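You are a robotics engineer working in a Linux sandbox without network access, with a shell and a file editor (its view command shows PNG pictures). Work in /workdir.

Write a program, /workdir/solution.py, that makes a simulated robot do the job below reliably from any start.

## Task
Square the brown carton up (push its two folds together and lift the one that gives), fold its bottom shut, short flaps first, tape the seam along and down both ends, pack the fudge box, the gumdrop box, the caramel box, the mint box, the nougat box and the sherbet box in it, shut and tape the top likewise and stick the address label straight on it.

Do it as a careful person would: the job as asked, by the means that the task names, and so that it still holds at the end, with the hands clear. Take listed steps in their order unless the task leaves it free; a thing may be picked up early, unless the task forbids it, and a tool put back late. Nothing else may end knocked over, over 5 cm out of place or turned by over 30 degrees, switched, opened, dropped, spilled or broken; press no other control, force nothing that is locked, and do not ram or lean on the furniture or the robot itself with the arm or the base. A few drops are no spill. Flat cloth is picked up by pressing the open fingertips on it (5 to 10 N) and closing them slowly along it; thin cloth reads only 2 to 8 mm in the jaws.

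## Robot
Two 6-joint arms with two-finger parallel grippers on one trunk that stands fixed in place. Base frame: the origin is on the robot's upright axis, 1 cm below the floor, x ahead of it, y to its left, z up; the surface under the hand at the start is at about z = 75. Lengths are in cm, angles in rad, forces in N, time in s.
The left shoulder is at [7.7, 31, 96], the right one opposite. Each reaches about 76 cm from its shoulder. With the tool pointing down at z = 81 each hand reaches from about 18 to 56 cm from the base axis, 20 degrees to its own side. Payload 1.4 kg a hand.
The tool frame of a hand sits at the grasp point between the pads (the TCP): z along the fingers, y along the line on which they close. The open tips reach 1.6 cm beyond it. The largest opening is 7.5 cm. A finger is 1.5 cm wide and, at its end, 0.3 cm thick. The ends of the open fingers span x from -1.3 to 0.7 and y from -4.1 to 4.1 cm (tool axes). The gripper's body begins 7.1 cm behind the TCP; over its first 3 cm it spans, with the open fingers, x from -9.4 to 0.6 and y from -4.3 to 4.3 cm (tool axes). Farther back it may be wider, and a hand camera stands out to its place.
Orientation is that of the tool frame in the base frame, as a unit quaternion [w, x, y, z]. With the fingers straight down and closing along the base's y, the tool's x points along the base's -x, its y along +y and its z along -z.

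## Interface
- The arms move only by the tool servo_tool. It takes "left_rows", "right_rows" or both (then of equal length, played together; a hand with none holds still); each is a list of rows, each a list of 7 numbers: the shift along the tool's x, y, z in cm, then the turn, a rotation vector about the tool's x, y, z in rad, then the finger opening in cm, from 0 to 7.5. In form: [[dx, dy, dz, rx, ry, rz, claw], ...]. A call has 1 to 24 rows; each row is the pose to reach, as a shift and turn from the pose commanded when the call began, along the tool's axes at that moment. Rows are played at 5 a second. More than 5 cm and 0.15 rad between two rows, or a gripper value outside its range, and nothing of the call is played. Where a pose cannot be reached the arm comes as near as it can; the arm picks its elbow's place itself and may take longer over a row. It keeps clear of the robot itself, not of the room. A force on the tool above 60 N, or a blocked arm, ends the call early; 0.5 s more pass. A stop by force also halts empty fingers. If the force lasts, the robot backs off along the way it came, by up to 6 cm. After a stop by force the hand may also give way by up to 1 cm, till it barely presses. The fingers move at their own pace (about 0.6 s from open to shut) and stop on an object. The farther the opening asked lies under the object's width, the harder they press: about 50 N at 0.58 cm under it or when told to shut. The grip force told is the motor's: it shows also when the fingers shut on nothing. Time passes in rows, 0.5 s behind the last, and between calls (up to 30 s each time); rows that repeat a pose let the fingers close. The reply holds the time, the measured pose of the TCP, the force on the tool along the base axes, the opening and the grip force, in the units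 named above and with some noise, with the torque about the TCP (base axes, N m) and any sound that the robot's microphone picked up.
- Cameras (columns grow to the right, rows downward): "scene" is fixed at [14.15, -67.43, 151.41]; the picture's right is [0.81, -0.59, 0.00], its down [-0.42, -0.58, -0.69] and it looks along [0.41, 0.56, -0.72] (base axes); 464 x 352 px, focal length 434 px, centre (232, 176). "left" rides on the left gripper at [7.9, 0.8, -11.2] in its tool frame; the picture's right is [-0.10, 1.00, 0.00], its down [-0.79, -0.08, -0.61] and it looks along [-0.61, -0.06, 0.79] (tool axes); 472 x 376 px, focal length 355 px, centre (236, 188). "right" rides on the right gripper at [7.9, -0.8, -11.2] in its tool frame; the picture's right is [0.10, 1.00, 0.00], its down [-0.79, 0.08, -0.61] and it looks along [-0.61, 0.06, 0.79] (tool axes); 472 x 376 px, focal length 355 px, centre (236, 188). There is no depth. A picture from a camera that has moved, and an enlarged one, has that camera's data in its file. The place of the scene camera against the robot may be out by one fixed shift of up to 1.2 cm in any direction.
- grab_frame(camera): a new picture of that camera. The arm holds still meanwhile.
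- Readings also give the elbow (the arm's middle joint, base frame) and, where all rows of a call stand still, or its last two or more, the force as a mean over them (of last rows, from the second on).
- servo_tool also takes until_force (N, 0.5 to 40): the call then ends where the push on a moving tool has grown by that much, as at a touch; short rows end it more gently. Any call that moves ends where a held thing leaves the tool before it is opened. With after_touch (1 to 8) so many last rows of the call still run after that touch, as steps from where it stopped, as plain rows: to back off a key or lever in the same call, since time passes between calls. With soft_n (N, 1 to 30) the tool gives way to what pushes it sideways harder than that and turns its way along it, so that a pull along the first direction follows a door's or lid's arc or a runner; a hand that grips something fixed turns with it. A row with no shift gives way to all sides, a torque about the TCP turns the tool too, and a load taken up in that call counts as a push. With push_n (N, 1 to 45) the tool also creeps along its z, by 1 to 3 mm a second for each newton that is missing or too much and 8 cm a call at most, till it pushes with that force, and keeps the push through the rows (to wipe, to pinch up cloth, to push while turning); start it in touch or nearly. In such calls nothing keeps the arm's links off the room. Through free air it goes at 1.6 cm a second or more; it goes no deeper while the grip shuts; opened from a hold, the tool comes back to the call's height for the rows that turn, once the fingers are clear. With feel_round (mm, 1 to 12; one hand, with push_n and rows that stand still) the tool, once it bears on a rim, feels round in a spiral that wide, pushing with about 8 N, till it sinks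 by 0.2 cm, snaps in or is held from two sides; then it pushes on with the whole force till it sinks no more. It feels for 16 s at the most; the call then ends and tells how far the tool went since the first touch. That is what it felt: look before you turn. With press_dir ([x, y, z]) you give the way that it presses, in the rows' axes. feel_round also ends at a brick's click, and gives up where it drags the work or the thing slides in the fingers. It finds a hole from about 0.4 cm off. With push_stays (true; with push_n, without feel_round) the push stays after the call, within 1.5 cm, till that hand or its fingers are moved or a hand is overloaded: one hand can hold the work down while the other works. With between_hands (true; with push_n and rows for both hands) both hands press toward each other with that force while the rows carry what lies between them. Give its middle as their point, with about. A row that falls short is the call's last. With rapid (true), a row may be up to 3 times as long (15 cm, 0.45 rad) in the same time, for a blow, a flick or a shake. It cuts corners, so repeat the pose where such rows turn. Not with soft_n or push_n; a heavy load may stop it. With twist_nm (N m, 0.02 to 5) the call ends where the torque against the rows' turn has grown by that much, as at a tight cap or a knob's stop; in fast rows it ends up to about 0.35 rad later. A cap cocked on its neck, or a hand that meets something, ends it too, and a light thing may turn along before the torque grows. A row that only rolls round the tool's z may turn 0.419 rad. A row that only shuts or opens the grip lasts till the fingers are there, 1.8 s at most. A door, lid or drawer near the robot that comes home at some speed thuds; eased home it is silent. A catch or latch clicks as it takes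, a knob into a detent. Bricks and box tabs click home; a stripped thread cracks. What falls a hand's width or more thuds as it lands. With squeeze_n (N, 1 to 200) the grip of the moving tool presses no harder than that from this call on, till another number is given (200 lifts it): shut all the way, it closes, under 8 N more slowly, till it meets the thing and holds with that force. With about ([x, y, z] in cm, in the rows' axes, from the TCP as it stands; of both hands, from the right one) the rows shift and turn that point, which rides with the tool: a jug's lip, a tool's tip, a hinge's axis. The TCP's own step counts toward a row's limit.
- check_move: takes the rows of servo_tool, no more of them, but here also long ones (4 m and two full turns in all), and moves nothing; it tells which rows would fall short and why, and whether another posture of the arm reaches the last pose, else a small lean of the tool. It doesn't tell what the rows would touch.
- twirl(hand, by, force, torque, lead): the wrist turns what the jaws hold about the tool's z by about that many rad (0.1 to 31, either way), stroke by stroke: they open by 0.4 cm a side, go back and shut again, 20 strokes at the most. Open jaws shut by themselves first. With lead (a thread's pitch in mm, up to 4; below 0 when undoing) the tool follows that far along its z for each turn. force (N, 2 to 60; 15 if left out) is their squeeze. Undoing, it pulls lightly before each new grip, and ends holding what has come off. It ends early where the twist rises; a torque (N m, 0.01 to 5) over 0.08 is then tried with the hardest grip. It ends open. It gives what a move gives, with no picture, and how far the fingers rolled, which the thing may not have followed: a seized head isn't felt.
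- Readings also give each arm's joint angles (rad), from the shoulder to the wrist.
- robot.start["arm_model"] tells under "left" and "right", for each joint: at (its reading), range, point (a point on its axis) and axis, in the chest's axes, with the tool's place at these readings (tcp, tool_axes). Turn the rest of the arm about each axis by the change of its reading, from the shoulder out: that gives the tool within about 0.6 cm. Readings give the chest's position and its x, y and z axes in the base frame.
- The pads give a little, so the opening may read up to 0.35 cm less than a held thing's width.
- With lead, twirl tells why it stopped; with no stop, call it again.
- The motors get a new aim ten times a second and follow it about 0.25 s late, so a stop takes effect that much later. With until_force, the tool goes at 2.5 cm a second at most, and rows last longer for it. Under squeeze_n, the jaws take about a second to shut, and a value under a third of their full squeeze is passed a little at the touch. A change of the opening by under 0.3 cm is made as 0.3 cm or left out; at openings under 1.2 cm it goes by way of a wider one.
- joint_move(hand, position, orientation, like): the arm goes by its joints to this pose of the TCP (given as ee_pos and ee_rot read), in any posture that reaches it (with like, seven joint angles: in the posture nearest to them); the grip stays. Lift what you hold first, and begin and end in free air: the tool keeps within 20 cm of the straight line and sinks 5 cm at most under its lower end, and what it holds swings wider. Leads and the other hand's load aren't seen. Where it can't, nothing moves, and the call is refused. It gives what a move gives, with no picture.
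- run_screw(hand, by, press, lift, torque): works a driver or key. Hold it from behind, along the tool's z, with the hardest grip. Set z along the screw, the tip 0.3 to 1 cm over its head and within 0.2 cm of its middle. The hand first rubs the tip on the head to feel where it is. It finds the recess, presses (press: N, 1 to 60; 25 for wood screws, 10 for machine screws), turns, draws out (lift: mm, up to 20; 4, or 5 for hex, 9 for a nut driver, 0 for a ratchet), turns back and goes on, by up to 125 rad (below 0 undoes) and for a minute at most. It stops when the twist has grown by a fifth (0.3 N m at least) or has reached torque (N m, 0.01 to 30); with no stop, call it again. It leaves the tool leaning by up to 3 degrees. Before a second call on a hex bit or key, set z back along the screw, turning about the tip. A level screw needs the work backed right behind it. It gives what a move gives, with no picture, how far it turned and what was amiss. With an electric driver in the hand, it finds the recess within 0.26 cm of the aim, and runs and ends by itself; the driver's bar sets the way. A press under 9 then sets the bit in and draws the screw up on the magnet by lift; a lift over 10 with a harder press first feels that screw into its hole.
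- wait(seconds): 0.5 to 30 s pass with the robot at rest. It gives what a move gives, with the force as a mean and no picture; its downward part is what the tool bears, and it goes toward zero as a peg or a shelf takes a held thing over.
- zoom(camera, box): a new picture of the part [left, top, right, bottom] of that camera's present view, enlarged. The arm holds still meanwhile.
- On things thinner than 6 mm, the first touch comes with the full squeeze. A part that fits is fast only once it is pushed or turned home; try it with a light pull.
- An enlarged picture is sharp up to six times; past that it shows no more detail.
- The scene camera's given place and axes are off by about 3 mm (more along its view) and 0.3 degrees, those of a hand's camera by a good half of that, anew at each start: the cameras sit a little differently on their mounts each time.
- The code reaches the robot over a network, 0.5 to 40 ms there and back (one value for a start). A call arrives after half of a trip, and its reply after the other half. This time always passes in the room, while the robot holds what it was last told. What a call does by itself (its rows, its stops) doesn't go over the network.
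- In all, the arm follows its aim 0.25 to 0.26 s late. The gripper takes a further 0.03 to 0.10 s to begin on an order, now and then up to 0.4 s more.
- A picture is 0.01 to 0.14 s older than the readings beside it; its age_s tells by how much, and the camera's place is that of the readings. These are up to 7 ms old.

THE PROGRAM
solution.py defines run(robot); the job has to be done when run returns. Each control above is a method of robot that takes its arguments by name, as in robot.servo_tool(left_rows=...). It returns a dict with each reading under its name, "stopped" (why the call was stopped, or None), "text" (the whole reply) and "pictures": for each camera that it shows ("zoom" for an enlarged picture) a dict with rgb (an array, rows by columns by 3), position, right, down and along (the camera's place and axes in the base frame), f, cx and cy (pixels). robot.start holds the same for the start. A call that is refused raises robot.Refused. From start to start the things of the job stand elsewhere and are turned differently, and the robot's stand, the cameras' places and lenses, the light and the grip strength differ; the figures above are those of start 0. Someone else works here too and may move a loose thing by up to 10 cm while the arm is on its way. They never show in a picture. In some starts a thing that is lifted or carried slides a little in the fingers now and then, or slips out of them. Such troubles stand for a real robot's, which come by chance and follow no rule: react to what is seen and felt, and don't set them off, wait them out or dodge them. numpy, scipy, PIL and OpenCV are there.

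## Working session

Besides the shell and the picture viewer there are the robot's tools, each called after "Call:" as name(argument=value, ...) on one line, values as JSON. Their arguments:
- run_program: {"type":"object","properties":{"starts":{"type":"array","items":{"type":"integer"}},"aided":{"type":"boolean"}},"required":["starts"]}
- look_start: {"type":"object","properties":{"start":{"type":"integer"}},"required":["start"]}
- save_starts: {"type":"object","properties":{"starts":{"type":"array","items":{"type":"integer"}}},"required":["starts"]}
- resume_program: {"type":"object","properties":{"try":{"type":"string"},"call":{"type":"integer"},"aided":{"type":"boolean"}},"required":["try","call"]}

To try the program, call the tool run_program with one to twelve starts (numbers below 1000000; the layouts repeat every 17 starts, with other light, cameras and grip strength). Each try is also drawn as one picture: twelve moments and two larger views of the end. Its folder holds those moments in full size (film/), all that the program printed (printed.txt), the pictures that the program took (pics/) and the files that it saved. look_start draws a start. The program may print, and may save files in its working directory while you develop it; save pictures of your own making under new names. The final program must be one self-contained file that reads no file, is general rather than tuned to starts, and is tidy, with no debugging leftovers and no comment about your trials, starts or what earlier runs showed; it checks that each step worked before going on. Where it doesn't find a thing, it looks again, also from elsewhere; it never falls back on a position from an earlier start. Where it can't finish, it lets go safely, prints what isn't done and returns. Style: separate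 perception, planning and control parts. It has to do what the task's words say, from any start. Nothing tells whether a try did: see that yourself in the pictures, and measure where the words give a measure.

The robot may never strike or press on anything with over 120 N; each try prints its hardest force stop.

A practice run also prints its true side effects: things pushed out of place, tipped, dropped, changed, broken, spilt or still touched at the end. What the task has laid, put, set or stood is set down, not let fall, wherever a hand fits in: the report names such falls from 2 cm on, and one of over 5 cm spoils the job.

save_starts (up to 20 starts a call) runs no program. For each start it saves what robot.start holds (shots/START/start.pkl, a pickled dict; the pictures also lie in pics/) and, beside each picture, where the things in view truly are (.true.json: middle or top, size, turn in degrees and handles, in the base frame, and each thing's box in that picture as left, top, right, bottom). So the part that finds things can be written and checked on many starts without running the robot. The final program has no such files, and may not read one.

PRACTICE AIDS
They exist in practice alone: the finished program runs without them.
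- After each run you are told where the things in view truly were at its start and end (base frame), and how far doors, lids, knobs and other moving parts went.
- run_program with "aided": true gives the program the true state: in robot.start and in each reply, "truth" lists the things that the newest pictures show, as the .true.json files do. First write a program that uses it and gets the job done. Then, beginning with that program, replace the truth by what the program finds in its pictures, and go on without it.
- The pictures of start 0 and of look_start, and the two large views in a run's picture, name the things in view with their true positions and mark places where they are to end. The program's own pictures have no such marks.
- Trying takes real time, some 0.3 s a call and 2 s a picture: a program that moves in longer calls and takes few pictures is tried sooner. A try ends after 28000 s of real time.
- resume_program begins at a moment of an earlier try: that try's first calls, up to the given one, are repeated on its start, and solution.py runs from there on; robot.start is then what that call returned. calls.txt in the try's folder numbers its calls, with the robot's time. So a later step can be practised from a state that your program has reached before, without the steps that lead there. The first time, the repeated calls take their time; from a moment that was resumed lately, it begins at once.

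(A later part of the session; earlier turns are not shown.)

```bash
cd /workdir && sed -n 330,770p src/j_job.py
```

```text
            pitch = plan_fold_pitch(hands.arm[hand], lambda pitch: [fold_clasp(way, hand, pitch, up, 1.5) for way in (carton, goal)
                                                                    for up in (4, 0.5)], self.room(carton), OPEN, 0)
            paths[hand] = [fold_clasp(way, hand, pitch, *offsets) for way, *offsets in stations]
            forces = [-3 * UP, carton.way(-6 * SIDE[hand], 0, -3), *(way.way(-7 * SIDE[hand], 0, -1.5) + pull for way in ways[1:])]
            aims[hand] = [hands.pressing(hand, tool, force) for tool, force in zip(paths[hand][1:], forces)]
        hands.grip(left=OPEN, right=OPEN)
        for hand in HANDS:
            hands.travel(hand, paths[hand][0], self.room())
        hands.move(**{hand: aims[hand][0] for hand in HANDS}, step=1.2)
        hands.move(**{hand: aims[hand][1] for hand in HANDS}, step=0.8)
        hands.move(**{hand: aims[hand][2:] for hand in HANDS}, step=0.8)
        self.place.carton = ways[-1]
        hands.move(**{hand: paths[hand][-2:] for hand in HANDS}, step=1.2)

    def unfold(self):
        """Push the folds together, lift the right one as it gives, and lead it up until the walls stand."""
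        hands, carton = self.hands, self.place.carton
        corner = carton.corner if carton.corner > 8 else 0
        pitches = {hand: self.fold_pitch(hand, (corner, 45, 90)) for hand in HANDS}
        hands.grip(left=0, right=0)
        for hand in HANDS:
            hands.travel(hand, fold_touch(carton, hand, pitches[hand], corner, 4, 1.5), self.room())
        hands.move(**{hand: fold_touch(carton, hand, pitches[hand], corner, -0.5, 1.5) for hand in HANDS}, step=1.2)
        hands.move(**self.squeeze_folds(carton, pitches, 4 if corner else 8, corner), step=1)
        if not corner:
            corner, spans = 32, []
            for force in range(8, 42, 3):
                hands.move(**self.squeeze_folds(carton, pitches, force, corner), step=1)
                spans.append(norm(hands.fingertip('left') - hands.fingertip('right')) + 0.06 * force)
                if spans[-1] < min(spans[0] - 0.6, carton.length + carton.width + 1):
                    break
        aims = [self.squeeze_folds(carton, pitches, 4, now) for now in np.linspace(corner + 3, 94, 7)]
        hands.move(**{hand: [aim[hand] for aim in aims] for hand in HANDS}, step=1.2)
        hands.wait(4)
        hands.move(right=[self.squeeze_folds(carton, pitches, 0, now)['right'] for now in (85, 70, 55)], step=1.2)
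        self.place.carton = carton.opened_to(50)
        hands.draw_back('left', 5)
        hands.draw_back('right', 5, carton.way(1, 0, 1))

    def overbend(self):
        """Lean the walls so far over that they spring back to square.

        The left hand keeps the carton from sliding until the right one can do so by pressing down on it.
        """
        hands, carton = self.hands, self.place.carton
        stations = [(carton.corner, 3, STRADDLE_GAP, 3), *((corner, 1.6, STRADDLE_GAP) for corner in np.linspace(carton.corner, 104, 4)),
                    (104, 0, STRADDLE_GAP), *((corner, 0, OPEN) for corner in (104, 114, 124, 136)), (88, 3, OPEN, 3)]
        pitch = plan_fold_pitch(hands.arm['right'], lambda pitch: [fold_straddle(carton, pitch, *station) for station in stations],
                                self.room(carton), OPEN, 5)
        hover, *tools, clear = (fold_straddle(carton, pitch, *station) for station in stations)
        rising, leaning, pitch = tools[:5], tools[5:], self.fold_pitch('left', [104])
        hands.grip(left=0, right=STRADDLE_GAP)
        hands.travel('left', fold_touch(carton, 'left', pitch, 104, 3, 2.5), self.room())
        hands.move(left=[fold_touch(carton, 'left', pitch, 104, up, 0.3) for up in (1, -0.7)], step=1.2)
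        hands.travel('right', hover, self.room())
        self.place.carton = carton.opened_to(104)
        for tool, press in zip(rising, (0, 0, 0, 0, 10)):
            hands.insist(right=hands.pressing('right', tool, carton.way(-3, 0, -press)), step=1)
        hands.gap['right'] = OPEN
        hands.insist(right=hands.pressing('right', leaning[0], carton.way(-1, 0, -12)), step=1)
        hands.draw_back('left', 8, carton.way(-1, 0, 0.7))
        hands.travel('left', ASIDE['left'], self.room())
        hands.move(right=[hands.pressing('right', tool, carton.way(-1, 0, -press)) for tool, press in zip(leaning[1:], (12, 11, 10))],
                   step=0.8)
        hands.wait(7)
        hands.move(right=[*leaning[:0:-1], clear], step=1.2)
        self.place.carton = carton.opened_to(90)

    def square_up(self):
        goal = plan_squaring_spot(self.place, self.spot)
        self.eyes.look_at_carton(x=3, y=3)
        self.shape(lambda carton: carton.is_near(goal, 2.5, 7), lambda: self.slide_flat(goal), 4, x=3, y=3)
        self.shape(lambda carton: carton.corner > 28, self.unfold, corner=15, y=3)
        self.shape(lambda carton: carton.corner > 84, self.overbend, corner=10, y=3)

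    def take_flap(self, hand, tools):
        """Begin a planned pinch; gives the poses that remain."""
        hands = self.hands
        self.give_way(OTHER[hand], tools)
        hands.grip(**{hand: PINCH_GAP})
        hands.travel(hand, tools[0], self.room())
        hands.move(**{hand: tools[1]}, step=1.5)
        hands.pinch(hand)
        return tools[2:]

    def tip_upright(self, goal):
        """Take the upper flap that faces the robot, and roll the carton onto its far end."""
        hands, carton = self.hands, self.place.carton
        states = standing_up(carton, goal, 30)
        _, first, *tools, clear = plan_pinch(hands.arm['left'], 'F', states, self.room(carton), 0.03)
        hands.travel('right', ASIDE['right'], self.room())
        hands.grip(left=6)
        bent, straight = (place_of(state.flap_frame('F') @ shift(z=carton.flap - 1.5)) for state in (states[0][1], carton))
        astride = pose(straight - bent) @ first
        hovers = pose(carton.way(*grid([0, 3, -3], [-5, -4, -3], 0))) @ astride
        hands.travel('left', hovers[np.minimum(hands.arm['left'].solve(hovers)[1], 0.05).argmax()], self.room())
        hands.move(left=[astride, first @ shift(y=2 * np.sign(first[2, 1]))], step=1)
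        hands.gap['left'] = 2
        hands.move(left=first, step=0.7)
        hands.pinch('left')
        hands.move(left=tools, step=0.7, turn=0.05)
        self.place.carton = replace(carton.moved_to(goal.frame), lying=False)
        hands.unpinch('left', clear)

    def stand_bottom_up(self):
        self.shape(lambda carton: not carton.lying, lambda: self.tip_upright(self.spot), x=3, y=3, yaw=8, corner=6, F=8)

    def stand_on_bottom(self):
        self.shape(lambda carton: not carton.lying, lambda: self.tip_upright(self.packing_spot), x=2, y=2, yaw=6, F=8, N=4)

    def roll_over(self):
        """A quarter turn between two fingertips."""
        hands, carton = self.hands, self.place.carton
        goal = plan_rolling_spot(self.place, self.spot)
        paths = {hand: plan_roll(hands.arm[hand], hand, carton, goal, self.room(carton)) for hand in HANDS}
        ways = unit(apply(paths['right'], FINGERTIP) - apply(paths['left'], FINGERTIP))
        hands.grip(left=0, right=0)
        self.give_way('left', paths['right'][:1])
        for hand in ('right', 'left'):
            hands.travel(hand, paths[hand][0], self.room())
        aims = {hand: [hands.pressing(hand, tool, -ROLLING_SQUEEZE * SIDE[hand] * way) for tool, way in zip(paths[hand], ways)]
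                for hand in HANDS}
        hands.move(**{hand: [paths[hand][1], aims[hand][1]] for hand in HANDS}, step=0.7)
        hands.move(**{hand: aims[hand][2:-1] for hand in HANDS}, step=0.7)
        self.place.carton = replace(goal, corner=carton.corner)
        hands.move(**{hand: paths[hand][-2:] for hand in HANDS}, step=0.7)

    def lay_on_side(self):
        self.shape(lambda carton: carton.lying, self.roll_over, x=3, y=3, yaw=6)


class Folder(Erector):
    """Folds the flaps of the standing carton's upper end."""
    CREASE = 50         # a fresh crease is too stiff for a push; pinched and bent this far, it gives
    CREASED = 15        # it then stays bent by more than this
    OVERBEND = 152      # from this far in, a flap springs back to about shut

    def plan_crease(self, hand, name, carton, room, angle=CREASE):
        """Take the flap where it is, bring the carton into the given state, bend the flap and ease it back."""
        states = folding(carton, name, angle)
        return plan_pinch(self.hands.arm[hand], name, [(np.eye(4), self.place.carton), *states, states[-2]], room)

    def crease(self, hand, name, carton=None, angle=CREASE):
        hands, carton = self.hands, carton or self.place.carton
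        *tools, back, clear = self.take_flap(hand, self.plan_crease(hand, name, carton, self.room_for(hand, self.place.carton), angle))
        self.place.carton = replace(carton, **{name: sprung_back(angle)})
        hands.move(**{hand: [hands.pressing(hand, tool, -3 * UP) for tool in tools]}, step=1, turn=0.07)
        hands.wait(3)
        hands.move(**{hand: back}, step=1)
        hands.unpinch(hand, clear)

    def flare(self, name, limit):
        """Bend a flap outward, unless its angle is under the limit."""
        self.shape(lambda carton: getattr(carton, name) < limit, lambda: self.crease('left', name, angle=1.5 * limit - 24), **{name: 6})

    def spread_flaps(self):
        """The left one makes room for the hand's camera."""
        for name, limit in (('N', 1), ('F', 1), ('L', -7)):
            self.flare(name, limit)

    def crease_short_flap(self, name, act):
        """A long flap that leans in would jam it. After a failure, one that seems upright is flared as well."""
        limits = iter((2, -4, -4))

        def attempt():
            limit = next(limits)
            self.flare('N', limit)
            self.flare('F', limit)
            act()

        self.shape(lambda carton: getattr(carton, name) > self.CREASED, attempt, **{name: 15})

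    def crease_and_square(self):
        """The left hand holds a long flap, so that the right one can pull the walls square as it begins on its flap."""
        carton, arms = self.place.carton, self.hands.arm
        square = carton.opened_to(90)
        room = self.room(carton)
        room = replace(room, balls=arms['right'].swept(self.plan_crease('right', 'R', square, room), PINCH_GAP))
        clear, = self.take_flap('left', plan_pinch(arms['left'], 'F', [(np.eye(4), carton)], room))
        self.crease('right', 'R', square)
        self.hands.unpinch('left', clear)

    def plan_push(self, hand, name, states, rooms, across):
        """The poses of a push on a short flap, and the aims that give it the force needed."""
        tools = plan_flap_push(self.hands.arm[hand], hand, name, states, rooms, across)
        return tools, np.array([self.hands.pressing(hand, tool, force * state.flap_frame(name)[:3, 1])
                                for tool, force, state in zip(tools, (0, 1, 3, 3, 3, 3, 3.5), states)])

    def push_short_flaps(self, left, right, across=0., last_room=None):
        """Both at once, so that the carton stays put; gives the aims of each hand, which stays at the last."""
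        hands, carton = self.hands, self.place.carton
        angles = np.minimum(np.linspace(min(carton.L, carton.R, 70) + 18, left, 6)[:, None], (left, right))
        states, room = [carton] + [replace(carton, L=now[0], R=now[1]) for now in angles], self.room(carton)
        tools, left_aims = self.plan_push('left', 'L', states, [room] * len(states), 0)
        rooms = [replace(room, balls=hands.arm['left'].swept(tool)) for tool in tools]
        if last_room:
            rooms[-1] = replace(last_room, balls=tuple(map(np.concatenate, zip(rooms[-1].balls, last_room.balls))))
        aims = {'left': left_aims, 'right': self.plan_push('right', 'R', states, rooms, across)[1]}
        hands.grip(left=0, right=0)
        self.give_way('left', aims['right'][:1])
        for hand in ('right', 'left'):
            hands.travel(hand, aims[hand][0], self.room())
        hands.move(**{hand: aims[hand][1:] for hand in HANDS}, step=1, turn=0.1)
        hands.wait(6)
        return aims

    def shut_short_flaps(self):
        aims = self.push_short_flaps(self.OVERBEND, self.OVERBEND)
        self.hands.move(**{hand: aims[hand][-2::-1] for hand in HANDS}, step=1.5)
        self.place.carton = replace(self.place.carton, corner=90, L=90, R=90)

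    def fold_short_bottom_flaps(self):
        self.crease_short_flap('R', self.crease_and_square)
        self.crease_short_flap('L', lambda: self.crease('right', 'L'))
        self.shape(lambda carton: min(carton.L, carton.R) > 80, self.shut_short_flaps, L=12, R=12)

    def shut_and_hold_short_flaps(self):
        """The boxes keep the right flap from being pushed far in, so the right hand stays on it."""
        hands, shut = self.hands, replace(self.place.carton, L=90, R=94)
        if hands.holding_down['right']:
            self.lift_off('right', hands.tool('right'), 11)
            self.place.carton = replace(self.place.carton, R=sprung_back(shut.R))
        arm, room = hands.arm['left'], self.room(self.place.carton)
        to_come = [*plan_pinch(arm, 'F', folding(shut, 'F', self.CREASE), room),
                   *plan_flap_press(arm, replace(shut, F=sprung_back(self.CREASE)), 'F', room)]
        aims = self.push_short_flaps(self.OVERBEND, shut.R, -3.8, replace(room, balls=arm.swept(to_come, PINCH_GAP)))
        hands.holding_down['right'] = True
        hands.move(left=aims['left'][-2::-1], step=1.5)
        self.place.carton = shut

    def fold_short_top_flaps(self):
        for name in 'RL':
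            self.crease_short_flap(name, lambda: self.crease('right', name))
        self.shape(lambda carton: carton.L > 75 and self.hands.holding_down['right'], self.shut_and_hold_short_flaps, L=12)

    def fold_long_top_flaps(self):
        self.fold_long_flap('F', self.place.carton)
        self.lift_off('right', self.hands.tool('right'), 11)
        self.fold_long_flap('N', self.packing_spot)

    def press_flap(self, name):
        """The fingertip grips, so it can press plumb and does not push the carton away."""
        hands, carton = self.hands, self.place.carton
        hover, *tools, clear = plan_flap_press(hands.arm['left'], carton, name, self.room_for('left', carton))
        self.give_way('right', tools)
        hands.grip(left=0)
        hands.travel('left', hover, self.room())
        hands.move(left=[hands.pressing('left', tool, -force * UP) for tool, force in zip(tools, (0, 0, 4, 6, 8, 10))], step=0.8)
        hands.wait(6)
        hands.move(left=[*tools[:-4:-1], clear], step=1.2)
        self.place.carton = replace(carton, **{name: sprung_back(90)})

    def fold_long_flap(self, name, spot):
        self.shape(lambda carton: getattr(carton, name) > self.CREASED,
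                   lambda: self.crease('left', name, self.place.carton.moved_to(spot.frame)), **{name: 12})
        self.shape(lambda carton: getattr(carton, name) > 45, lambda: self.press_flap(name), **{name: 12})

    def fold_long_bottom_flaps(self):
        for name in 'FN':
            self.fold_long_flap(name, self.spot)


class Taper(GunHandler):
    """Runs one strip of tape up the right end, along the seam and down the left end."""

    def roller(self):
        """The roller's place in the carton's frame, with heights counted from the shut flaps."""
        carton = self.place.carton
        return apply(inverse(carton.frame) @ self.hands.tool('right') @ inverse(self.grasp), Gun.ROLLER) - carton.top * UP

    def roller_aim(self, along, up, dip, push=0., press=0.):
        carton = self.place.carton
        return self.bearing_gun(pose(carton.way(*self.trim)) @ gun_on_seam(carton, along, carton.top + up, dip),
                                carton.way(push, 0, -press))

    def roll(self, *stations):
        """Lead the roller through the stations, then learn how far it has strayed from the seam."""
        self.hands.move(right=[self.roller_aim(*station) for station in stations], step=1, turn=0.08)
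        self.trim[1] -= 0.5 * np.clip(self.roller()[1], -0.6, 0.6)

    def gun_room(self, stations):
        """The room for the left hand while the gun goes through the stations."""
        carton = self.place.carton
        tools = [self.roller_aim(*station[:count]) for station in stations for count in (3, 5)]
        return replace(self.room(carton), balls=self.hands.arm['right'].swept(tools, 2.2, self.hands.load['right']))

    def tape_first_half(self):
        hands, carton, radius = self.hands, self.place.carton, Gun.ROLLER_RADIUS
        wall = carton.end + radius
        hold = plan_seam_hold(hands.arm['left'], carton, self.gun_room([(wall, radius, FIRST_DIP), (2, radius, FIRST_DIP)]))
        self.hold_down(hold, 16, OPEN, 7)
        self.place.carton = carton = replace(carton, N=90, F=90)
        self.roll((wall + 2, -TAB, FIRST_DIP))
        self.roll((wall + 1, -TAB, FIRST_DIP))
        self.roll((wall, -TAB, FIRST_DIP), (wall, -TAB, FIRST_DIP, -5.5))
        self.roll((wall, 1 - TAB, FIRST_DIP, -5.5, -1), (wall, -0.5, FIRST_DIP, -5.5, -1))
        edge = self.roller()[0] - radius
        self.roll((wall, -0.5, FIRST_DIP, -2.5, -1), (wall, radius, FIRST_DIP, -2.5, -1))
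        for up, push in ((0.3, -3), (0.6, -3.3), (1, -3.6), (1.6, -4)):
            if self.roller()[0] > edge + 0.1:
                self.roll((wall, radius + up, FIRST_DIP, push, -1))
        if self.roller()[0] > edge + 0.3:
            raise Trouble('the roller does not get over the edge')
        along = min(self.roller()[0], edge - 0.4)
        self.roll((along, radius, FIRST_DIP, -0.7, 9))
        for along in np.linspace(along, 2, 3)[1:]:
            self.roll((along, radius, FIRST_DIP, -1, 9))
        self.lift_off('left', hold, 4)

    def tape_second_half(self):
        hands, carton, radius = self.hands, self.place.carton, Gun.ROLLER_RADIUS
        wall = carton.end + radius
        stations = [(along, radius, dip) for along, dip in np.linspace((2, FIRST_DIP), (0.6 - carton.end, LAST_DIP), 5)]
        room = self.gun_room(stations + [(-wall, -TAB, LAST_DIP)]).plus(carton.blocks())
        hold, = plan_touch(hands.arm['left'], [carton.frame @ shift(-8, 6.8, carton.top)], room, -18 * UP)
        self.hold_down(hold, 18, 0, 4)
        for station in stations[1:]:
            self.roll((*station, -1, 9))
        along, _, top = self.roller() - radius * UP
        self.roll((along, radius, LAST_DIP), (-wall - 0.5, radius, LAST_DIP))
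        self.roll((-wall - 0.5, top - 1.7, LAST_DIP))
        self.roll((-wall, top - 1.7, LAST_DIP, 5.5, 0.5))
        self.roll((-wall, top + 1 - TAB, LAST_DIP + 1, 5.5, 1))
        self.roll((-wall, top - TAB, 55, 5.5, 0.5))
        self.roll((-wall, top - TAB, 55), (-wall - 3, top - TAB, 55))
        self.roll((-wall - 4, 7, 70))
        self.lift_off('left', hold, 4)

    def lay_strip(self):
        hands, self.trim = self.hands, np.zeros(3)
        hands.travel('left', ASIDE['left'], self.room())
        with self.carrying_gun(True, self.gun_rest):
            hands.travel('right', self.roller_aim(self.place.carton.end + 6, -TAB, FIRST_DIP), self.room(), step=3)
            self.tape_first_half()
            self.tape_second_half()
            hands.travel('left', ASIDE['left'], self.room())

    def tape(self):
        self.shape(lambda carton: min(carton.N, carton.F) > 80 and self.eyes.look_at_tape(), self.lay_strip, N=14, F=14)


class Labeller(Worker):
    """Sticks the label on the carton's top. Its glue takes only where it is pressed."""
    RUB = 7

    def take_label(self, pick):
        hands, label = self.hands, self.place.label
        hands.grip(right=4)
        hands.travel('right', pose(label.way(-4.5, 0, 0)) @ pick, self.room())
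        if not self.eyes.still_there('right', label, lambda view: like_paper(view, label)):
            raise Trouble('the label has been moved')
        hands.move(right=pick, step=1)
        hands.pinch('right')
        hands.move(right=peeling(label, pick, [2, 4, 6, 9.5]), step=0.6)

    def lay_label(self, goal, put):
        """Unroll it from its far end, again if it comes to lie askew; gives it as it lies, and the pinch."""
        hands, heights = self.hands, [8.5, 6.2, 5, 4, 3, 2, 1]
        self.give_way('left', [put])
        hands.travel('right', peeling(goal, put, heights[0] + 2), self.room().plus(self.place.carton.blocks(), spare=5), step=3)
        for tries_left in (2, 1, 0):
            hands.move(right=peeling(goal, put, heights), step=0.6)
            label = self.eyes.look_at_laid_label(replace(goal, bent=18))
            if label.is_near(goal, 1, 2.5) or not tries_left:
                return replace(label, bent=0), put
            hands.move(right=peeling(goal, put, heights[::-1]), step=0.6)
            put = goal.frame @ inverse(label.frame) @ put

    def stick_label(self):
        hands = self.hands
        self.eyes.look_at_carton()
        self.eyes.look_at_label()
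        goal, pick, put, pin = plan_labelling(hands.arm, self.place)
        self.take_label(pick)
        label, put = self.lay_label(goal, put)
        pin = fingertip_at(label.point(LABEL_PIN, 0, label.height), pin)
        self.hold_down(pin, 8, 0, 4)
        hands.gap['right'], hands.pinching['right'] = 1.4, False
        hands.move(right=pose(label.way([0, 0, 0, -2, -4, -4], 0, [1.3, 1.5, 1.5, 1.8, 2.5, 6])) @ put, step=0.5)
        self.lift_off('left', pin, 4)
        return label

    def rub_label_on(self, label):
        """Stroke it with the left fingertip, away from where it already sticks and from its middle line outward."""
        hands = self.hands
        self.clear_hands()
        label = self.eyes.look_at_laid_label(label)
        corners = label.face @ pose(rectangle(label.LENGTH + 1, label.WIDTH - 1))
        tool = plan_touch(hands.arm['left'], corners, self.room(), -self.RUB * UP, slippery=True)[0]
        hands.travel('left', fingertip_at(label.point(LABEL_PIN, 0, label.height + 4), tool), self.room())
        for across in (0, 1.5, -1.5, 3, -3):
            tools = fingertip_at(label.point([5, 5, 5, -6, -6], [0, 0, across, across, across], label.height), tool)
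            above = shift(z=1.8) @ tools
            hands.move(left=[above[0], *hands.pressing('left', tools, -self.RUB * UP), above[-1]], step=0.9)
        hands.draw_back('left', 4, UP)

    def label(self):
        label = self.persist(self.stick_label)
        self.persist(lambda: self.rub_label_on(label))
        if abs(wrap(self.eyes.look_at_laid_label(label).yaw - self.eyes.look_at_carton().yaw, 180)) > 6:
            raise Trouble('the label is askew')


class Job(Folder, Packer, Taper, Labeller):

    def steps(self):
        return [('look over the table', self.survey),
                ('lay the tape gun ready', self.ready_gun),
                ('make room for the carton', self.gather_boxes),
                ('square the carton up', self.square_up),
                ('stand it bottom up', self.stand_bottom_up),
                ('fold the short bottom flaps', self.fold_short_bottom_flaps),
                ('fold the long bottom flaps', self.fold_long_bottom_flaps),
                ('tape the bottom', self.tape),
                ('lay the carton on its side', self.lay_on_side),
                ('stand it on its bottom', self.stand_on_bottom),
                ('spread the top flaps', self.spread_flaps),
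                *((f'pack the {name} box', lambda name=name: self.pack(name)) for name in BOXES),
                ('fold the short top flaps', self.fold_short_top_flaps),
                ('fold the long top flaps', self.fold_long_top_flaps),
                ('tape the top', self.tape),
                ('stick the label on', self.label),
                ('put the tape gun back', self.return_gun),
                ('take the hands clear', self.clear_hands)]


def run(robot):
    job = Job(robot)
    steps = job.steps()
    for index, (_, step) in enumerate(steps):
        try:
            step()
        except Trouble as trouble:
            job.let_go()
            print(f'Stopped, as {trouble}. Not done: ' + '; '.join(what for what, _ in steps[index:]))
            return
    print('The carton is packed, taped and labelled.')
```

```bash
cd /workdir && cat src/i_eyes.py; cat tmp/r3.py; cat tmp/r2.py
```

```text
# =============================================================================================
# Control: taking pictures, and keeping track of the things
# =============================================================================================

class Eyes:
    """Points the cameras, and enters what they find in the workplace."""

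    def __init__(self, hands, place):
        self.hands, self.place = hands, place
        self.calibration = Calibration()
        self.overview = None

    def shoot(self, camera, box=None):
        hands = self.hands
        if box is None:
            picture = hands.call('grab_frame', camera=camera)['pictures'][camera]
        else:
            picture = hands.call('zoom', camera=camera, box=[int(side) for side in box])['pictures']['zoom']
        return Shot(camera, picture, {hand: hands.joints(hand) for hand in HANDS},
                    {hand: hands.opening(hand) for hand in HANDS}, dict(hands.load))

    def view(self, camera, box=None):
        return self.calibration.view(self.shoot(camera, box))

    def close_up(self, point, size):
        """The scene camera's view of about so many cm round a point."""
        whole = self.overview
        half = whole.size / 2 * min(1., whole.focal * size / norm(point - place_of(whole.frame)) / whole.size[1])
        middle = np.clip(whole.project(point), half, whole.size - half)
        return self.view('scene', [*(middle - half), *(middle + half)])

    def tour(self, hand, targets, distances, room):
        hands, shots = self.hands, []
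        room = replace(room, balls=hands.balls(OTHER[hand]))
        for joints in spread_out([viewpoints(hand, hands.arm[hand], target, distances, room) for target in targets],
                                 hands.joints(hand)):
            with contextlib.suppress(Trouble):
                hands.travel(hand, joints, room)
                shots.append(self.shoot(hand))
        return shots

    def glance(self, hand, target, distances, unlike=(), steepness=35, side=None):
        """Views of the target from a handy posture: one, or none if there is no way.

        If it can, the camera keeps away from the views `unlike`, and on the given `side` of the target.
        """
        hands, room = self.hands, room_of(self.place)
        if hands.busy(hand) or hands.load[hand] is not None:
            return []
        arm, (middles, radii) = hands.arm[hand], hands.balls(OTHER[hand])
        room = replace(room, balls=(middles, radii - 3.5 * hands.busy(OTHER[hand])))
        joints = viewpoints(hand, arm, target, distances, room, steepness)
        if not len(joints):
            return []
        cost = norm((joints - hands.joints(hand)) * [1.5, 1, 1, 1, 1, 0.7])
        sights = unit(place_of(arm.tool(joints) @ hand_camera(hand)) - target)
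        if side is not None:
            cost += 8 * norm(sights - unit(side))
        for view in unlike:
            cost += 6 * ramp(norm(sights - unit(place_of(view.frame) - target)), 0.6, 0)
        middles, radii = arm.balls(joints, 0)
        scene_line = np.linspace(target, place_of(self.overview.frame), 20)
        cost += 3 * ramp((cdist(middles.reshape(-1, 3), scene_line).min(1).reshape(-1, len(radii)) - radii).min(1), 16, 0)
        for index in np.argsort(cost)[:3]:
            with contextlib.suppress(Trouble):
                hands.travel(hand, joints[index], room)
                return [self.view(hand)]
        return []

    def survey(self):
        """Calibrate the arms and cameras on the flat carton, then find everything else."""
        hands, place, calibration = self.hands, self.place, self.calibration
        for hand in HANDS:
            hands.travel(hand, REST[hand], Room(84))
        hands.grip(left=0, right=0)
        carton = self.find_carton_roughly()
        room = Room(carton.table + 7, (Block(shift(carton.x + 54, 0, 100), vec(30, 100, 60)),))
        width, height = self.overview.size
        shots = [self.shoot('scene', [left * width, top * height, (left + 0.6) * width, (top + 0.6) * height])
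                 for left, top in zip(*grid([0, 0.4], [0, 0.4]))]
        sides = []
        for hand in HANDS:
            side = SIDE[hand]
            corners = [(17, 10), (17, -10), (-17, 10), (-17, -10), (17, 10), (17, -10), (-10, 0), (10, 0), (0, 0)]
            shots += self.tour(hand, [carton.point(side * along, across, 0) for along, across in corners], (25, 45), room)
            beside = [(-7, 34), (12, 34), (20, 18)]
            sides += self.tour(hand, [carton.place + [ahead, -side * out, 0] for ahead, out in beside], (33, 48), room)
            hands.travel(hand, REST[hand], room)
        place.carton, miss = calibration.fit(shots, carton)
        if miss > 0.25:
            raise Trouble('the cameras do not agree on where the carton lies')
        hands.arm = {hand: calibration.arm(hand) for hand in HANDS}
        views = [calibration.view(shot) for shot in shots + sides]
        for ahead, out in ((0, 30), (20, 25), (-10, 40), (10, 50)):
            missing = self.find_things(views)
            for hand in {'left' if name in BOXES else 'right' for name in missing}:
                targets = [carton.place + [ahead + step, -SIDE[hand] * out, 0] for step in (-8, 8)]
                views += [calibration.view(shot) for shot in self.tour(hand, targets, (30, 55), room)]
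            if not missing:
                return self.find_furniture(views)
        raise Trouble('not found: ' + ', '.join(missing))

    def find_carton_roughly(self):
        self.overview = self.view('scene')
        carton = find_flat_carton(self.overview, 75)
        for hand, side in itertools.product(HANDS, (-10, 10, -25)):
            if not carton:
                for shot in self.tour(hand, [vec(42, side, 75)], (48, 62), Room(88)):
                    carton = find_flat_carton(self.calibration.view(shot), 75)
                self.hands.travel(hand, REST[hand], Room(88))
        if not carton:
            raise Trouble('not found: the carton')
        return carton

    def find_things(self, views):
        """Look for what is not found yet; gives the names of what is still missing."""
        place, (x, y, table) = self.place, self.place.carton.place
        place.gun = place.gun or find_gun(Gun(x - 13, y - 40, table, 0), 21, views)
        place.label = place.label or find_label(Label(x + 20, y - 28, table, 0), 18, views)
        for name in sorted(set(BOXES) - set(place.boxes), key=PLAINEST_FIRST.index):
            box = find_box(name, Box(x + 5, y + 25, table, 0), 36, views, place.things())
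            if box:
                place.boxes[name] = box
        found = {'tape gun': place.gun, 'label': place.label, **dict.fromkeys(BOXES), **place.boxes}
        return [name for name, thing in found.items() if not thing]

    def find_furniture(self, views):
        place, middle = self.place, self.place.carton.place
        place.edges = [find_edge(middle + 10 * X, 90, np.arange(30, 80, 0.7), 50, views),
                       find_edge(middle + 10 * X, -90, np.arange(40, 80, 0.7), 50, views),
                       find_edge(middle, 180, np.arange(13, 30, 0.7), 90, views)]
        front = find_edge(middle + 6 * Y, 180, -np.arange(16, 45, 0.7), 40, views)
        place.board = Board(front.x, front.y, front.table, front.yaw + 180)

    def look_at_carton(self, hands=HANDS, or_else=(), **spread):
        """Fit the carton anew; `spread` tells by how much its place and angles may differ from the belief.

        If the belief does not fit, the states `or_else` are tried as well.
        """
        belief, views = self.place.carton, []
        middle = belief.faces().reshape(-1, 3).mean(0)
        for wider in (1, 2, 4):
            for hand in hands:
                views += self.glance(hand, middle, np.add((34, 50), 2 * wider), views)
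            sightings = [sight_carton(view) for view in views[-4:] + [self.close_up(middle, 44 + 6 * wider)]]
            for expected in (belief, *or_else):
                carton = fit_carton(expected, carton_spread(expected, spread, wider), sightings)
                if carton:
                    self.place.carton = carton
                    return carton
        raise Trouble('the carton is not as it should be')

    def look_for(self, thing, find, hands, height):
        """Find a thing again from two sides, and farther afield if it is not where it was."""
        middle, views = thing.faces().reshape(-1, 3).mean(0), []
        for reach, distances in ((4, (18, 30)), (13, (28, 45)), (26, (38, 58))):
            for hand in hands:
                views += self.glance(hand, middle, np.add(distances, height), views, steepness=30)
            found = find(reach, [view.beside(self.place.carton) for view in views + [self.close_up(middle, 20 + height + 2 * reach)]])
            if found:
                return found
        raise Trouble(f'the {type(thing).__name__.lower()} is not to be seen')

    def look_at_box(self, name):
        place, box = self.place, self.place.boxes[name]
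        place.boxes[name] = self.look_for(box, lambda reach, views: find_box(name, box, reach, views, place.things(box)),
                                          HANDS if box.y < 5 else ('left', 'left'), 0)
        return place.boxes[name]

    def look_at_gun(self):
        gun = self.place.gun
        self.place.gun = self.look_for(gun, lambda reach, views: find_gun(gun, reach, views), ('right', 'right'), 10)
        return self.place.gun

    def look_at_label(self):
        label = self.place.label
        self.place.label = self.look_for(label, lambda reach, views: find_label(label, reach, views), ('right', 'right'), 5)
        return self.place.label

    def look_at_laid_label(self, expected):
        middle, views = place_of(expected.face), [self.view('right')] if self.hands.pinching['right'] else []
        for _ in range(2):
            views += self.glance('left', middle, (19, 34), views, steepness=25)
            label = find_laid_label(expected, views + [self.close_up(middle, 26)])
            if label:
                return label
        raise Trouble('the label is not on the carton')

    def look_at_tape(self):
        """Whether tape shows wherever the seam's line can be seen."""
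        carton = self.place.carton
        views = [self.close_up(carton.point(0, 0, carton.top - 3), 36)]
        for hand in HANDS:
            outward = carton.way(SIDE[hand], 0, 0)
            views += self.glance(hand, carton.point(SIDE[hand] * 8, 0, carton.top), (25, 42), steepness=15, side=outward + 0.7 * UP)
        depths = tape_depths(carton, views)
        print('   tape', np.round(depths * 100))
        return not (depths < 0.08).any()

    def still_there(self, hand, thing, likeness):
        """Whether the hand's camera, as far as it can tell, shows the thing in its place."""
        view = self.view(hand)
        match, visible = agreement(thing, Sighting(view, likeness(view)))
        return match > 0.6 or visible < 0.2


from tmp.r2 import *
for n,J in places([0,2,5,6,9,11,14,16]):
    P=J.place; out=[]
    for up in (False,True):
        spot=plan_work_spot(J.hands.arm,P,up); P.boxes={}; room=room_of(P,P.carton,P.gun)
        for name,other in (('F',dict(N=0)),('N',dict(F=52)),('N',dict(F=0)),('F',dict(N=52)),('N',dict(F=90))):
            c=replace(spot,L=90,R=90,**other); best=None
            for a in range(82,40,-4):
                try: T=plan_pinch(J.hands.arm['left'],name,[*folding(c,name,a),(np.eye(4),replace(c,**{name:sprung_back(a)+8}))],room); best=a; break
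                except NoWay: pass
            L=inverse(c.flap_frame(name,best))@T[-3]; q,m=J.hands.arm['left'].solve(T[-3])
            out.append(f'{name}{list(other.values())[0]}:{best} s{L[0,3]:.0f} sl{np.degrees(np.arcsin(L[0,2])):.0f} m{m:.2f}')
    print(n,*out,sep=' | ')
from tmp.g2 import *
import S
def places(L=range(17)):
    for n in L:
        M=[m for m in sorted(glob.glob('/workdir/runs/*/mark0.pkl')) if int(m.split('start')[1].split('/')[0])%17==n and m.split('/')[3]>'074']
        if M: yield n,restore(M[-1])[0]
if __name__=='__main__':
  for n,J in places([0,2,6,9,11,14]):
    P=J.place; spot=plan_work_spot(J.hands.arm,P,False); c=replace(spot,N=90,F=90,L=90,R=90); goal=plan_rolling_spot(P,spot); P.boxes={}
    room=room_of(P,P.carton,P.gun); out=[]
    first, last = c.frame @ shift(y=c.width / 2 + CARD), goal.frame @ shift(y=-c.top / 2)
    stages = [(0, 0, 0), (10, 0, 0), (10, 1, 0), *((tilt, 1, 0) for tilt in (28, 44, 60, 75, 90))]
    for hand in HANDS:
      s=SIDE[hand]
      for cap in (0,60,90):
        lean,pitch,azi,flip=grid([25,32,40,48],np.arange(-60,91,10),np.arange(0,91,15),[0,180])
        A=rot_x(azi)@rot_y(s*lean)@shift(-s*OPEN/2)@rot_z(90)@rot_y(180-pitch)@rot_z(flip)@pose(-FINGERTIP)
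        paths=[];rooms=[]
        for tilt,part,lift in stages:
            m=blend(first,last,part)@rot_x(-tilt)@inverse(first)
            paths.append(m@c.frame@shift(s*c.end,-5.5,15.5)@rot_x(max(0,tilt-cap))@A)
            rooms.append(room.plus(Block(m@b.frame,b.half) for b in c.blocks()))
        cf=rate_paths(J.hands.arm[hand],np.stack(paths,1),rooms,OPEN,4); i=cf.argmax()
        out.append(f'{hand[0]}{cap}:{cf.max():.2f}/{np.isfinite(cf).sum()} {lean[i]},{pitch[i]},{azi[i]},{flip[i]} |')
    print(n,f(spot),f(goal),*out)
```

```bash
cd /workdir && ls runs | tail -22 | tr '\n' ' '; cat src/z_dev.py; ./lg 078:16 | grep -v "^ *[0-9]* *[lr] " | head -60 | cut -c1-220
```

```text
077_start15 077_start16 077_start2 077_start6 077_start7 077_start8 077_start9 078_start0 078_start1 078_start10 078_start12 078_start14 078_start16 078_start2 078_start3 078_start4 078_start5 078_start6 078_start9 079_start13 080_start13 080_start30 # ---- development harness (not in the final build) ----
import pickle, time, traceback
np.set_printoptions(precision=2, suppress=True, linewidth=160)
class Spy:
    def __init__(s, robot):
        s.r=robot; s.start=robot.start; s.Refused=robot.Refused; s.n=0; s.truth={}; s.fresh={}; s.log=[]; s.take(robot.start); s.said=set(); s.pics=0
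    def take(s, r):
        s.last=r
        if 'truth' in r: s.fresh.update({t['name']:t for t in r['truth']}); s.truth.update(s.fresh)
    def __getattr__(s, name):
        def f(**k):
            s.n+=1; r=getattr(s.r,name)(**k)
            if name in('servo_tool','wait') and 'travel' not in [f.name for f in traceback.extract_stack()]: s.fresh={}
            s.take(r)
            if name in('grab_frame','zoom'): s.pics+=1
            for l in r['text'].split('\n'):
                if not l.startswith(('left_','right_','clock','chest','left joints allow','right joints allow')) and 'times; it has' not in l and l.strip() and l!='taken' and 'rip' not in l.split(): print(f'   [{s.n}]',l[:140])
            return r
        return f
import json, os, sys
CFG=json.load(open('/workdir/dev.json'))
WALLS={'front':(0,8.65),'back':(0,-8.65),'left':(-12.2,0),'right':(12.2,0)}
def true_carton(F):
    """middle, yaw, tilt, angles from the true state"""
    g=lambda n:F.get('brown carton '+n); A={n.split()[2][0]+n.split()[3][0]:t['now'] for n,t in F.items() if 'now' in t and n.startswith('brown')}
    th=A.get('rw',A.get('lw',180-A.get('bw',np.nan))); A['rw']=th; th=90 if np.isnan(th) else th; P,Q=[],[]
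    for w,(x,y) in WALLS.items():
        c=np.array([x-y*cos(th),y*sin(th),0]); t=F.get('brown carton') if w=='front' else g(w+' wall'); d=np.array([np.sign(y),0,0]) if y else np.sign(x)*np.array([cos(th),-sin(th),0])
        if t: P.append(c); Q.append(t['centre'])
        for e,s in (('bottom',-1),('top',1)):
            t=g(f'{w} {e} flap')
            if t: p=c+[0,0,s*(4.7 if x else 5.07)]; P+=[p,p+8*s*d]; Q+=[t['pivot'],np.array(t['pivot'])+8*np.array(t['axis'])]
    if len(P)<3: return None
    P,Q=np.array(P,float),np.array(Q,float); R=Rotation.align_vectors(Q-Q.mean(0),P-P.mean(0))[0].as_matrix()
    true_carton.R=R
    return Q.mean(0)-R@P.mean(0),wrap(bearing(R[:,0])+90,180)-90,np.degrees(np.arccos(min(1,abs(R[2,2])))),A
def tc(tag=''):
    t=true_carton(SPY.fresh)
    if t is None: return tag+' (no truth)'
    m,yaw,tilt,A=t; m=apply(JOB.dev['G'],m); end='t' if JOB.place.carton.other_end_shut else 'b'
    return f"{tag} T({m[0]:.1f},{m[1]:.1f},{yaw+bearing(JOB.dev['G'][:3,0]):.0f}) t{tilt:.0f} c{A.get('rw',A.get('lw',0)):.0f} "+' '.join(f'{k}{v:.0f}' for k,v in sorted(A.items()) if k[1]!='w' and abs(v)>1.5 and (k[1]==end or abs(v-90)>4))
def dbg(tag='',size=50,at=None):
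    v=JOB.eyes.close_up(JOB.place.carton.point(0,0,12) if at is None else at,size); cv2.imwrite(f'dbg{SPY.n:04d}.png',np.clip(np.exp(v.level)-4,0,255).astype(np.uint8)[...,::-1] if 'zoom' not in SPY.last['pictures'] else SPY.last['pictures']['zoom']['rgb'][...,::-1])
    if tag!='': print('  ',SPY.n,tc(str(tag)))
def lag(tag='',hs=HANDS):
    h=JOB.hands; R=JOB.place.carton.frame[:3,:3]; F=lambda v,n=1:' '.join(f'{x:.{n}f}' for x in v)
    print('  ',SPY.n,tag,*[f"| {k[0]} tip {F(apply(inverse(JOB.place.carton.frame),h.fingertip(k)))} lag {F((apply(h.order[k],FINGERTIP)-apply(h.read_pose(k),FINGERTIP))@R)} F {F(np.array(h.reading[k+'_contact_force'])@R,0)} g{h.opening(k):.1f}" for k in hs])
def _wrap(cls,name,after):
    f=getattr(cls,name)
    def g(s,*a,**k):
        r=f(s,*a,**k); after(s,r,*a); return r
    setattr(cls,name,g)
def _seen(s,c,*a):
    if CFG.get('v',1) and 'G' in JOB.dev: print(f"  {SPY.n} see({c.x:.1f},{c.y:.1f},{c.yaw:.0f}) c{c.corner:.0f} "+' '.join(f'{n}{getattr(c,n):.0f}' for n in FLAPS if abs(getattr(c,n))>1.5),tc('|'))
_wrap(Eyes,'look_at_carton',_seen)
SHOTS=[]
_wrap(Eyes,'shoot',lambda s,r,*a:SHOTS.append(r))
def _logged(name):
    f=getattr(Eyes,name)
    def g(s,*a,**k):
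        import copy
        del SHOTS[:]; before=copy.deepcopy(s.place); r=None
        try: r=f(s,*a,**k); return r
        finally:
            if SPY: save(f'look{SPY.n:04d}.pkl',dict(name=name,before=before,a=a,k=k,shots=SHOTS,r=r,truth=SPY.fresh,cal=s.calibration,G=JOB.dev.get('G')))
    setattr(Eyes,name,g)
for _n in ('look_at_carton','look_at_box','look_at_gun','look_at_label','look_at_laid_label','look_at_tape'): _logged(_n)
def _surveyed(s,r):
    t=SPY.truth.get('brown carton'); c=s.place.carton; JOB.dev['gun0']=SPY.truth.get('red tape gun')
    if t: m=apply(pose(t['centre'])@rot_z(t['yaw']),[8.5,0,0]); m[2]=t['foot_top_z'][0]; JOB.dev['G']=c.frame@inverse(pose(m)@rot_z(t['yaw']))
_wrap(Eyes,'survey',_surveyed)
class _P(pickle.Pickler):
    def persistent_id(s,o):
        if isinstance(o,Spy): return 'SPY'
        if isinstance(o,type) and globals().get(o.__name__) is o: return o.__name__
class _U(pickle.Unpickler):
    def persistent_load(s,p): return globals()[p]
def save(name,o): _P(open(name,'wb')).dump(o)
def restore(name): return _U(open(name,'rb')).load()
SPY=None
import builtins
def print(*a,**k):
    if SPY is None or CFG.get('loud') or str(a[0]).startswith(('FAILED','Trying','END','no mark')): builtins.print(*([f'{SPY.n}'] if SPY and str(a[0]).startswith('Trying') else []),*a,**k)
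    if SPY is not None: builtins.print(*a,**k,file=open('log.txt','a'))
def summary():
    T=SPY.truth; J=JOB; dbg('',40); t=true_carton(SPY.fresh) or true_carton(T); l=T['address label']; g=T.get('red tape gun'); g0=J.dev.get('gun0')
    print('END',tc(),'label',np.round(apply(inverse(pose(t[0])@rot_z(t[1])),l['centre']),1),'%.1f'%wrap(l['yaw']+90-t[1],180),l['foot_top_z'],'gun',g0 and (np.subtract(g['centre'],g0['centre']).round(1),g['yaw']-g0['yaw']))
def gun_in_hand(tag):
    J=JOB; h=J.hands; dbg('',50,h.tool('right')[:3,3]-8*UP); t=SPY.fresh.get('red tape gun')
    if t and 'handles' in t:
        F=inverse(h.tool('right')@inverse(J.grasp))@J.dev['G']; print('  ',SPY.n,tag,'gun centre',(apply(F,t['centre'])-[15.35,1.69,0]).round(1),'handle',apply(F,t['handles'][0]).round(1),'roller',J.roller().round(1),tc())
def _around(cls,name,before=None,after=None):
    f=getattr(cls,name)
    def g(s,*a,**k):
        on=SPY is not None and 'G' in JOB.dev
        if on and before: before(s,*a)
        r=f(s,*a,**k)
        if on and after: after(s,r,*a)
        return r
    setattr(cls,name,g)
_around(Taper,'tape_first_half',lambda s:gun_in_hand('start'),lambda s,r:gun_in_hand('half'))
_around(Taper,'tape_second_half',None,lambda s,r:gun_in_hand('end'))
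_around(Taper,'roll',None,lambda s,r,*st:print('     ',SPY.n,np.round(st[-1],1),s.roller().round(1)))
_mv=Hands.move
def _move(s,*a,**k):
    who=sys._getframe(1); tag=f'{who.f_code.co_name}:{who.f_lineno-who.f_code.co_firstlineno}'
    try: return _mv(s,*a,**k)
    finally:
        if SPY is not None and 'G' in JOB.dev and who.f_code.co_name!='roll':
            lag('. '+tag,[h for h in HANDS if h in k or s.busy(h)])
            if {f.name for f in traceback.extract_stack()}&set(CFG.get('trace',[])): dbg('   =')
Hands.move=_move
_around(Hands,'grip_gently',None,lambda s,r,h,*a:print('  ',SPY.n,'gripped',s.opening(h),s.reading[h+'_finger_force']))
_around(Hands,'aim_anew',lambda s,h,o:print('  ',SPY.n,'sync',h,place_of(s.order[h]-s.read_pose(h)).round(1)))
def _lab(s,l,*a):
    t=SPY.fresh.get('address label'); print('  ',SPY.n,'label (%.1f,%.1f,%.1f) b%.0f'%(l.x,l.y,l.yaw,l.bent),t and (apply(JOB.dev['G'],t['centre']).round(1),t['yaw']+90,t['foot_top_z']))
_around(Eyes,'look_at_laid_label',None,_lab); _around(Eyes,'look_at_label',None,_lab)
def _box(s,b,n):
    t=SPY.fresh.get(n+' box'); print('  ',SPY.n,n,'(%.1f,%.1f,%.0f)'%(b.x,b.y,b.yaw),b.size.round(1),t and ((place_of(b.middle)-apply(JOB.dev['G'],t['centre'])).round(1),round(wrap(b.yaw-t['yaw']-90,180)),t['size']))
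_around(Eyes,'look_at_box',None,_box)
def _packed(s,r,n):
    c=true_carton(SPY.fresh)
    if c: print('  ',SPY.n,'in:',*[f"{k[0]}{np.round(apply(inverse(pose(c[0])@rot_z(c[1])),t['centre']),1)}{wrap(t['yaw']+90-c[1],180):.0f}/{t['tilt']}" for k in BOXES for t in [SPY.fresh.get(k+' box')] if t and k not in s.place.boxes])
_around(Packer,'pack',None,_packed)
def run(robot):
    global SPY,JOB
    SPY=Spy(robot); first=0; key=lambda r:[r['clock'],r['left_ee_pos'],r['right_ee_pos']]
    if robot.start['clock']>0:
        import glob
        for f in sorted(glob.glob('/workdir/runs/*/mark*.json'))[::-1]:
            k=json.load(open(f))
            if abs(k[0]-robot.start['clock'])<4 and np.allclose(k[1:],key(robot.start)[1:],atol=.5): break
        else: print('no mark',key(robot.start)); return
        JOB,first,SPY.n,T=restore(f[:-4]+'pkl'); SPY.truth={**T,**SPY.truth}; N=Job(SPY)
        for a,b in ((JOB,N),(JOB.hands,N.hands),(JOB.eyes,N.eyes),(JOB.place,N.place)): a.__dict__.update({**b.__dict__,**a.__dict__})
    else: JOB=Job(SPY); JOB.dev={}
    for i,(what,step) in enumerate(JOB.steps()):
        if i<first: continue
        t0=time.process_time()
        try: step()
        except Exception as e:
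            print('FAILED',what,SPY.n,repr(e),' < '.join(f'{f.name}:{f.lineno}' for f in traceback.extract_tb(e.__traceback__)[::-1][:5])); save('fail.pkl',JOB)
            if 'G' in JOB.dev: dbg('end')
            return
        print(f'#{i} {what[:14]} @{SPY.n} {time.process_time()-t0:.0f}s'); save(f'mark{i}.pkl',(JOB,i+1,SPY.n,SPY.truth)); json.dump(key(JOB.hands.reading),open(f'mark{i}.json','w'))
        if i>=CFG.get('until',99): return
    if 'G' in JOB.dev: summary()


def tips():
    t=true_carton(SPY.fresh); h=JOB.hands
    return ' '.join(str(np.round(h.fingertip(k)[2]-JOB.place.table,1)) for k in HANDS)+' z%.1f'%(apply(JOB.dev['G'],t[0])[2]-JOB.place.table)+' inK '+' '.join(str(np.round(true_carton.R.T@(apply(inverse(JOB.dev['G']),h.fingertip(k))-t[0]),1)) for k in HANDS)


#0 look over the @63 28s
76 . take_gun:10 | r tip 51.4 -13.8 6.3 lag -0.6 0.1 -0.8 F 1 0 1 g7.5
78 . take_gun:13 | r tip 50.8 -13.7 0.9 lag -0.4 0.1 -1.1 F 1 0 2 g7.5
80 . take_gun:17 | r tip 50.5 -13.8 9.5 lag 1.0 1.0 2.5 F 1 0 -6 g2.2
82 . lay_gun:3 | r tip 52.9 -14.0 0.8 lag -0.2 -0.1 -0.3 F -1 -1 1 g2.2
84 . lay_gun:6 | r tip 52.3 -14.4 8.7 lag 0.5 0.3 0.9 F -4 -2 -2 g6.0
#1 lay the tape g @84 2s
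89 fudge (35.1,20.5,87) [7.9 5.1 3.4] (array([-0.1, 0.3, -0.1]), -1, [5.3, 8.2, 3.5])
93 . take_box:5 | l tip -29.6 -1.7 4.7 lag -0.1 -0.2 -0.3 F 1 -1 1 g7.5
95 . take_box:9 | l tip -29.8 -2.0 0.8 lag 0.1 -0.1 -0.2 F 0 -0 1 g7.5
97 gripped 5.25 7.3
98 . take_box:11 | l tip -29.9 -2.5 5.0 lag 0.2 0.6 0.8 F -0 -2 -4 g5.2
100 . move_box:6 | l tip -52.0 11.6 0.8 lag -0.3 0.5 0.0 F 1 -2 2 g5.2
102 . move_box:9 | l tip -52.0 11.9 5.3 lag -0.3 0.2 0.6 F 0 0 -2 g7.5
107 mint (45.7,18.3,-27) [7. 4.5 2.2] (array([ 0. , 0.2, -0.1]), 0, [4.6, 7.2, 2.2])
109 . take_box:5 | l tip -25.8 9.3 5.0 lag -0.1 -0.2 -0.6 F 1 0 2 g7.5
111 . take_box:9 | l tip -26.0 9.0 0.7 lag -0.2 -0.1 -0.4 F 0 0 2 g7.5
113 gripped 4.56 10.2
114 . take_box:11 | l tip -26.3 8.5 4.8 lag 0.3 0.6 1.0 F 0 -1 -3 g4.6
116 . move_box:6 | l tip -42.2 7.9 3.5 lag -0.4 -2.3 -2.3 F -0 -3 9 g4.6
118 . move_box:9 | l tip -42.6 5.5 5.6 lag 0.0 0.3 0.3 F 0 -1 -2 g7.4
123 caramel (60.8,11.6,-16) [7.6 5. 3.3] (array([ 0.3, 0. , -0.1]), 0, [5.1, 7.7, 3.3])
125 . take_box:5 | l tip -16.9 22.8 5.4 lag -0.2 -0.2 -1.1 F -1 -3 1 g7.4
127 . take_box:9 | l tip -16.9 22.9 1.1 lag -0.3 -0.5 -1.4 F -0 -1 1 g7.4
129 gripped 5.07 9.8
130 . take_box:11 | l tip -17.6 21.8 3.5 lag 0.6 0.9 2.1 F 0 0 -4 g5.1
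132 . move_box:6 | l tip -50.4 21.9 1.0 lag -0.0 0.3 -0.3 F -0 -0 0 g5.1
134 . move_box:9 | l tip -50.4 21.7 4.6 lag -0.0 0.6 1.1 F -0 1 -2 g7.5
137 sherbet (64.3,-5.8,70) [7.4 4.9 3. ] (array([-0.1, 0.1, -0.1]), 1, [4.9, 7.4, 3.1])
141 . shove_box:7 | l tip -7.9 19.2 5.5 lag 0.1 0.5 1.3 F 1 1 -2 g0.0
146 sherbet (64.5,-5.9,72) [7.4 4.9 3.1] (array([ 0.1, 0.1, -0.1]), 3, [4.9, 7.4, 3.1])
150 . shove_box:7 | l tip -8.0 19.3 5.5 lag 0.2 0.5 1.4 F 0 -0 -1 g0.0
155 sherbet (64.5,-5.9,74) [7.4 4.9 3.1] (array([ 0.1, 0.1, -0.1]), 5, [4.9, 7.4, 3.1])
159 . shove_box:7 | l tip -7.9 19.3 5.7 lag 0.0 0.4 1.1 F 1 1 -2 g0.0
164 sherbet (64.7,-6.0,71) [7.4 4.9 3.1] (array([ 0.2, -0.1, -0.1]), 2, [4.9, 7.4, 3.1])
168 . shove_box:7 | l tip -7.7 19.5 5.5 lag 0.1 0.4 1.4 F 1 0 -2 g0.0
174 sherbet (64.6,-5.9,72) [7.4 4.9 3. ] (array([ 0.1, 0.1, -0.1]), 3, [4.9, 7.4, 3.1])
179 . shove_box:7 | l tip -7.9 19.3 5.6 lag 0.1 0.5 1.2 F 2 1 -2 g0.0
184 sherbet (64.7,-6.0,70) [7.4 4.9 3.1] (array([ 0.2, -0.1, -0.1]), 1, [4.9, 7.4, 3.1])
188 . shove_box:7 | l tip -7.7 19.5 5.5 lag 0.1 0.5 1.4 F -0 -0 -3 g0.0
FAILED make room for the carton 188 Trouble('it did not work in several tries') until:2029 < gather_boxes:2176 < run:2893
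189 end T(41.8,-8.9,-78) t89 c2 
```

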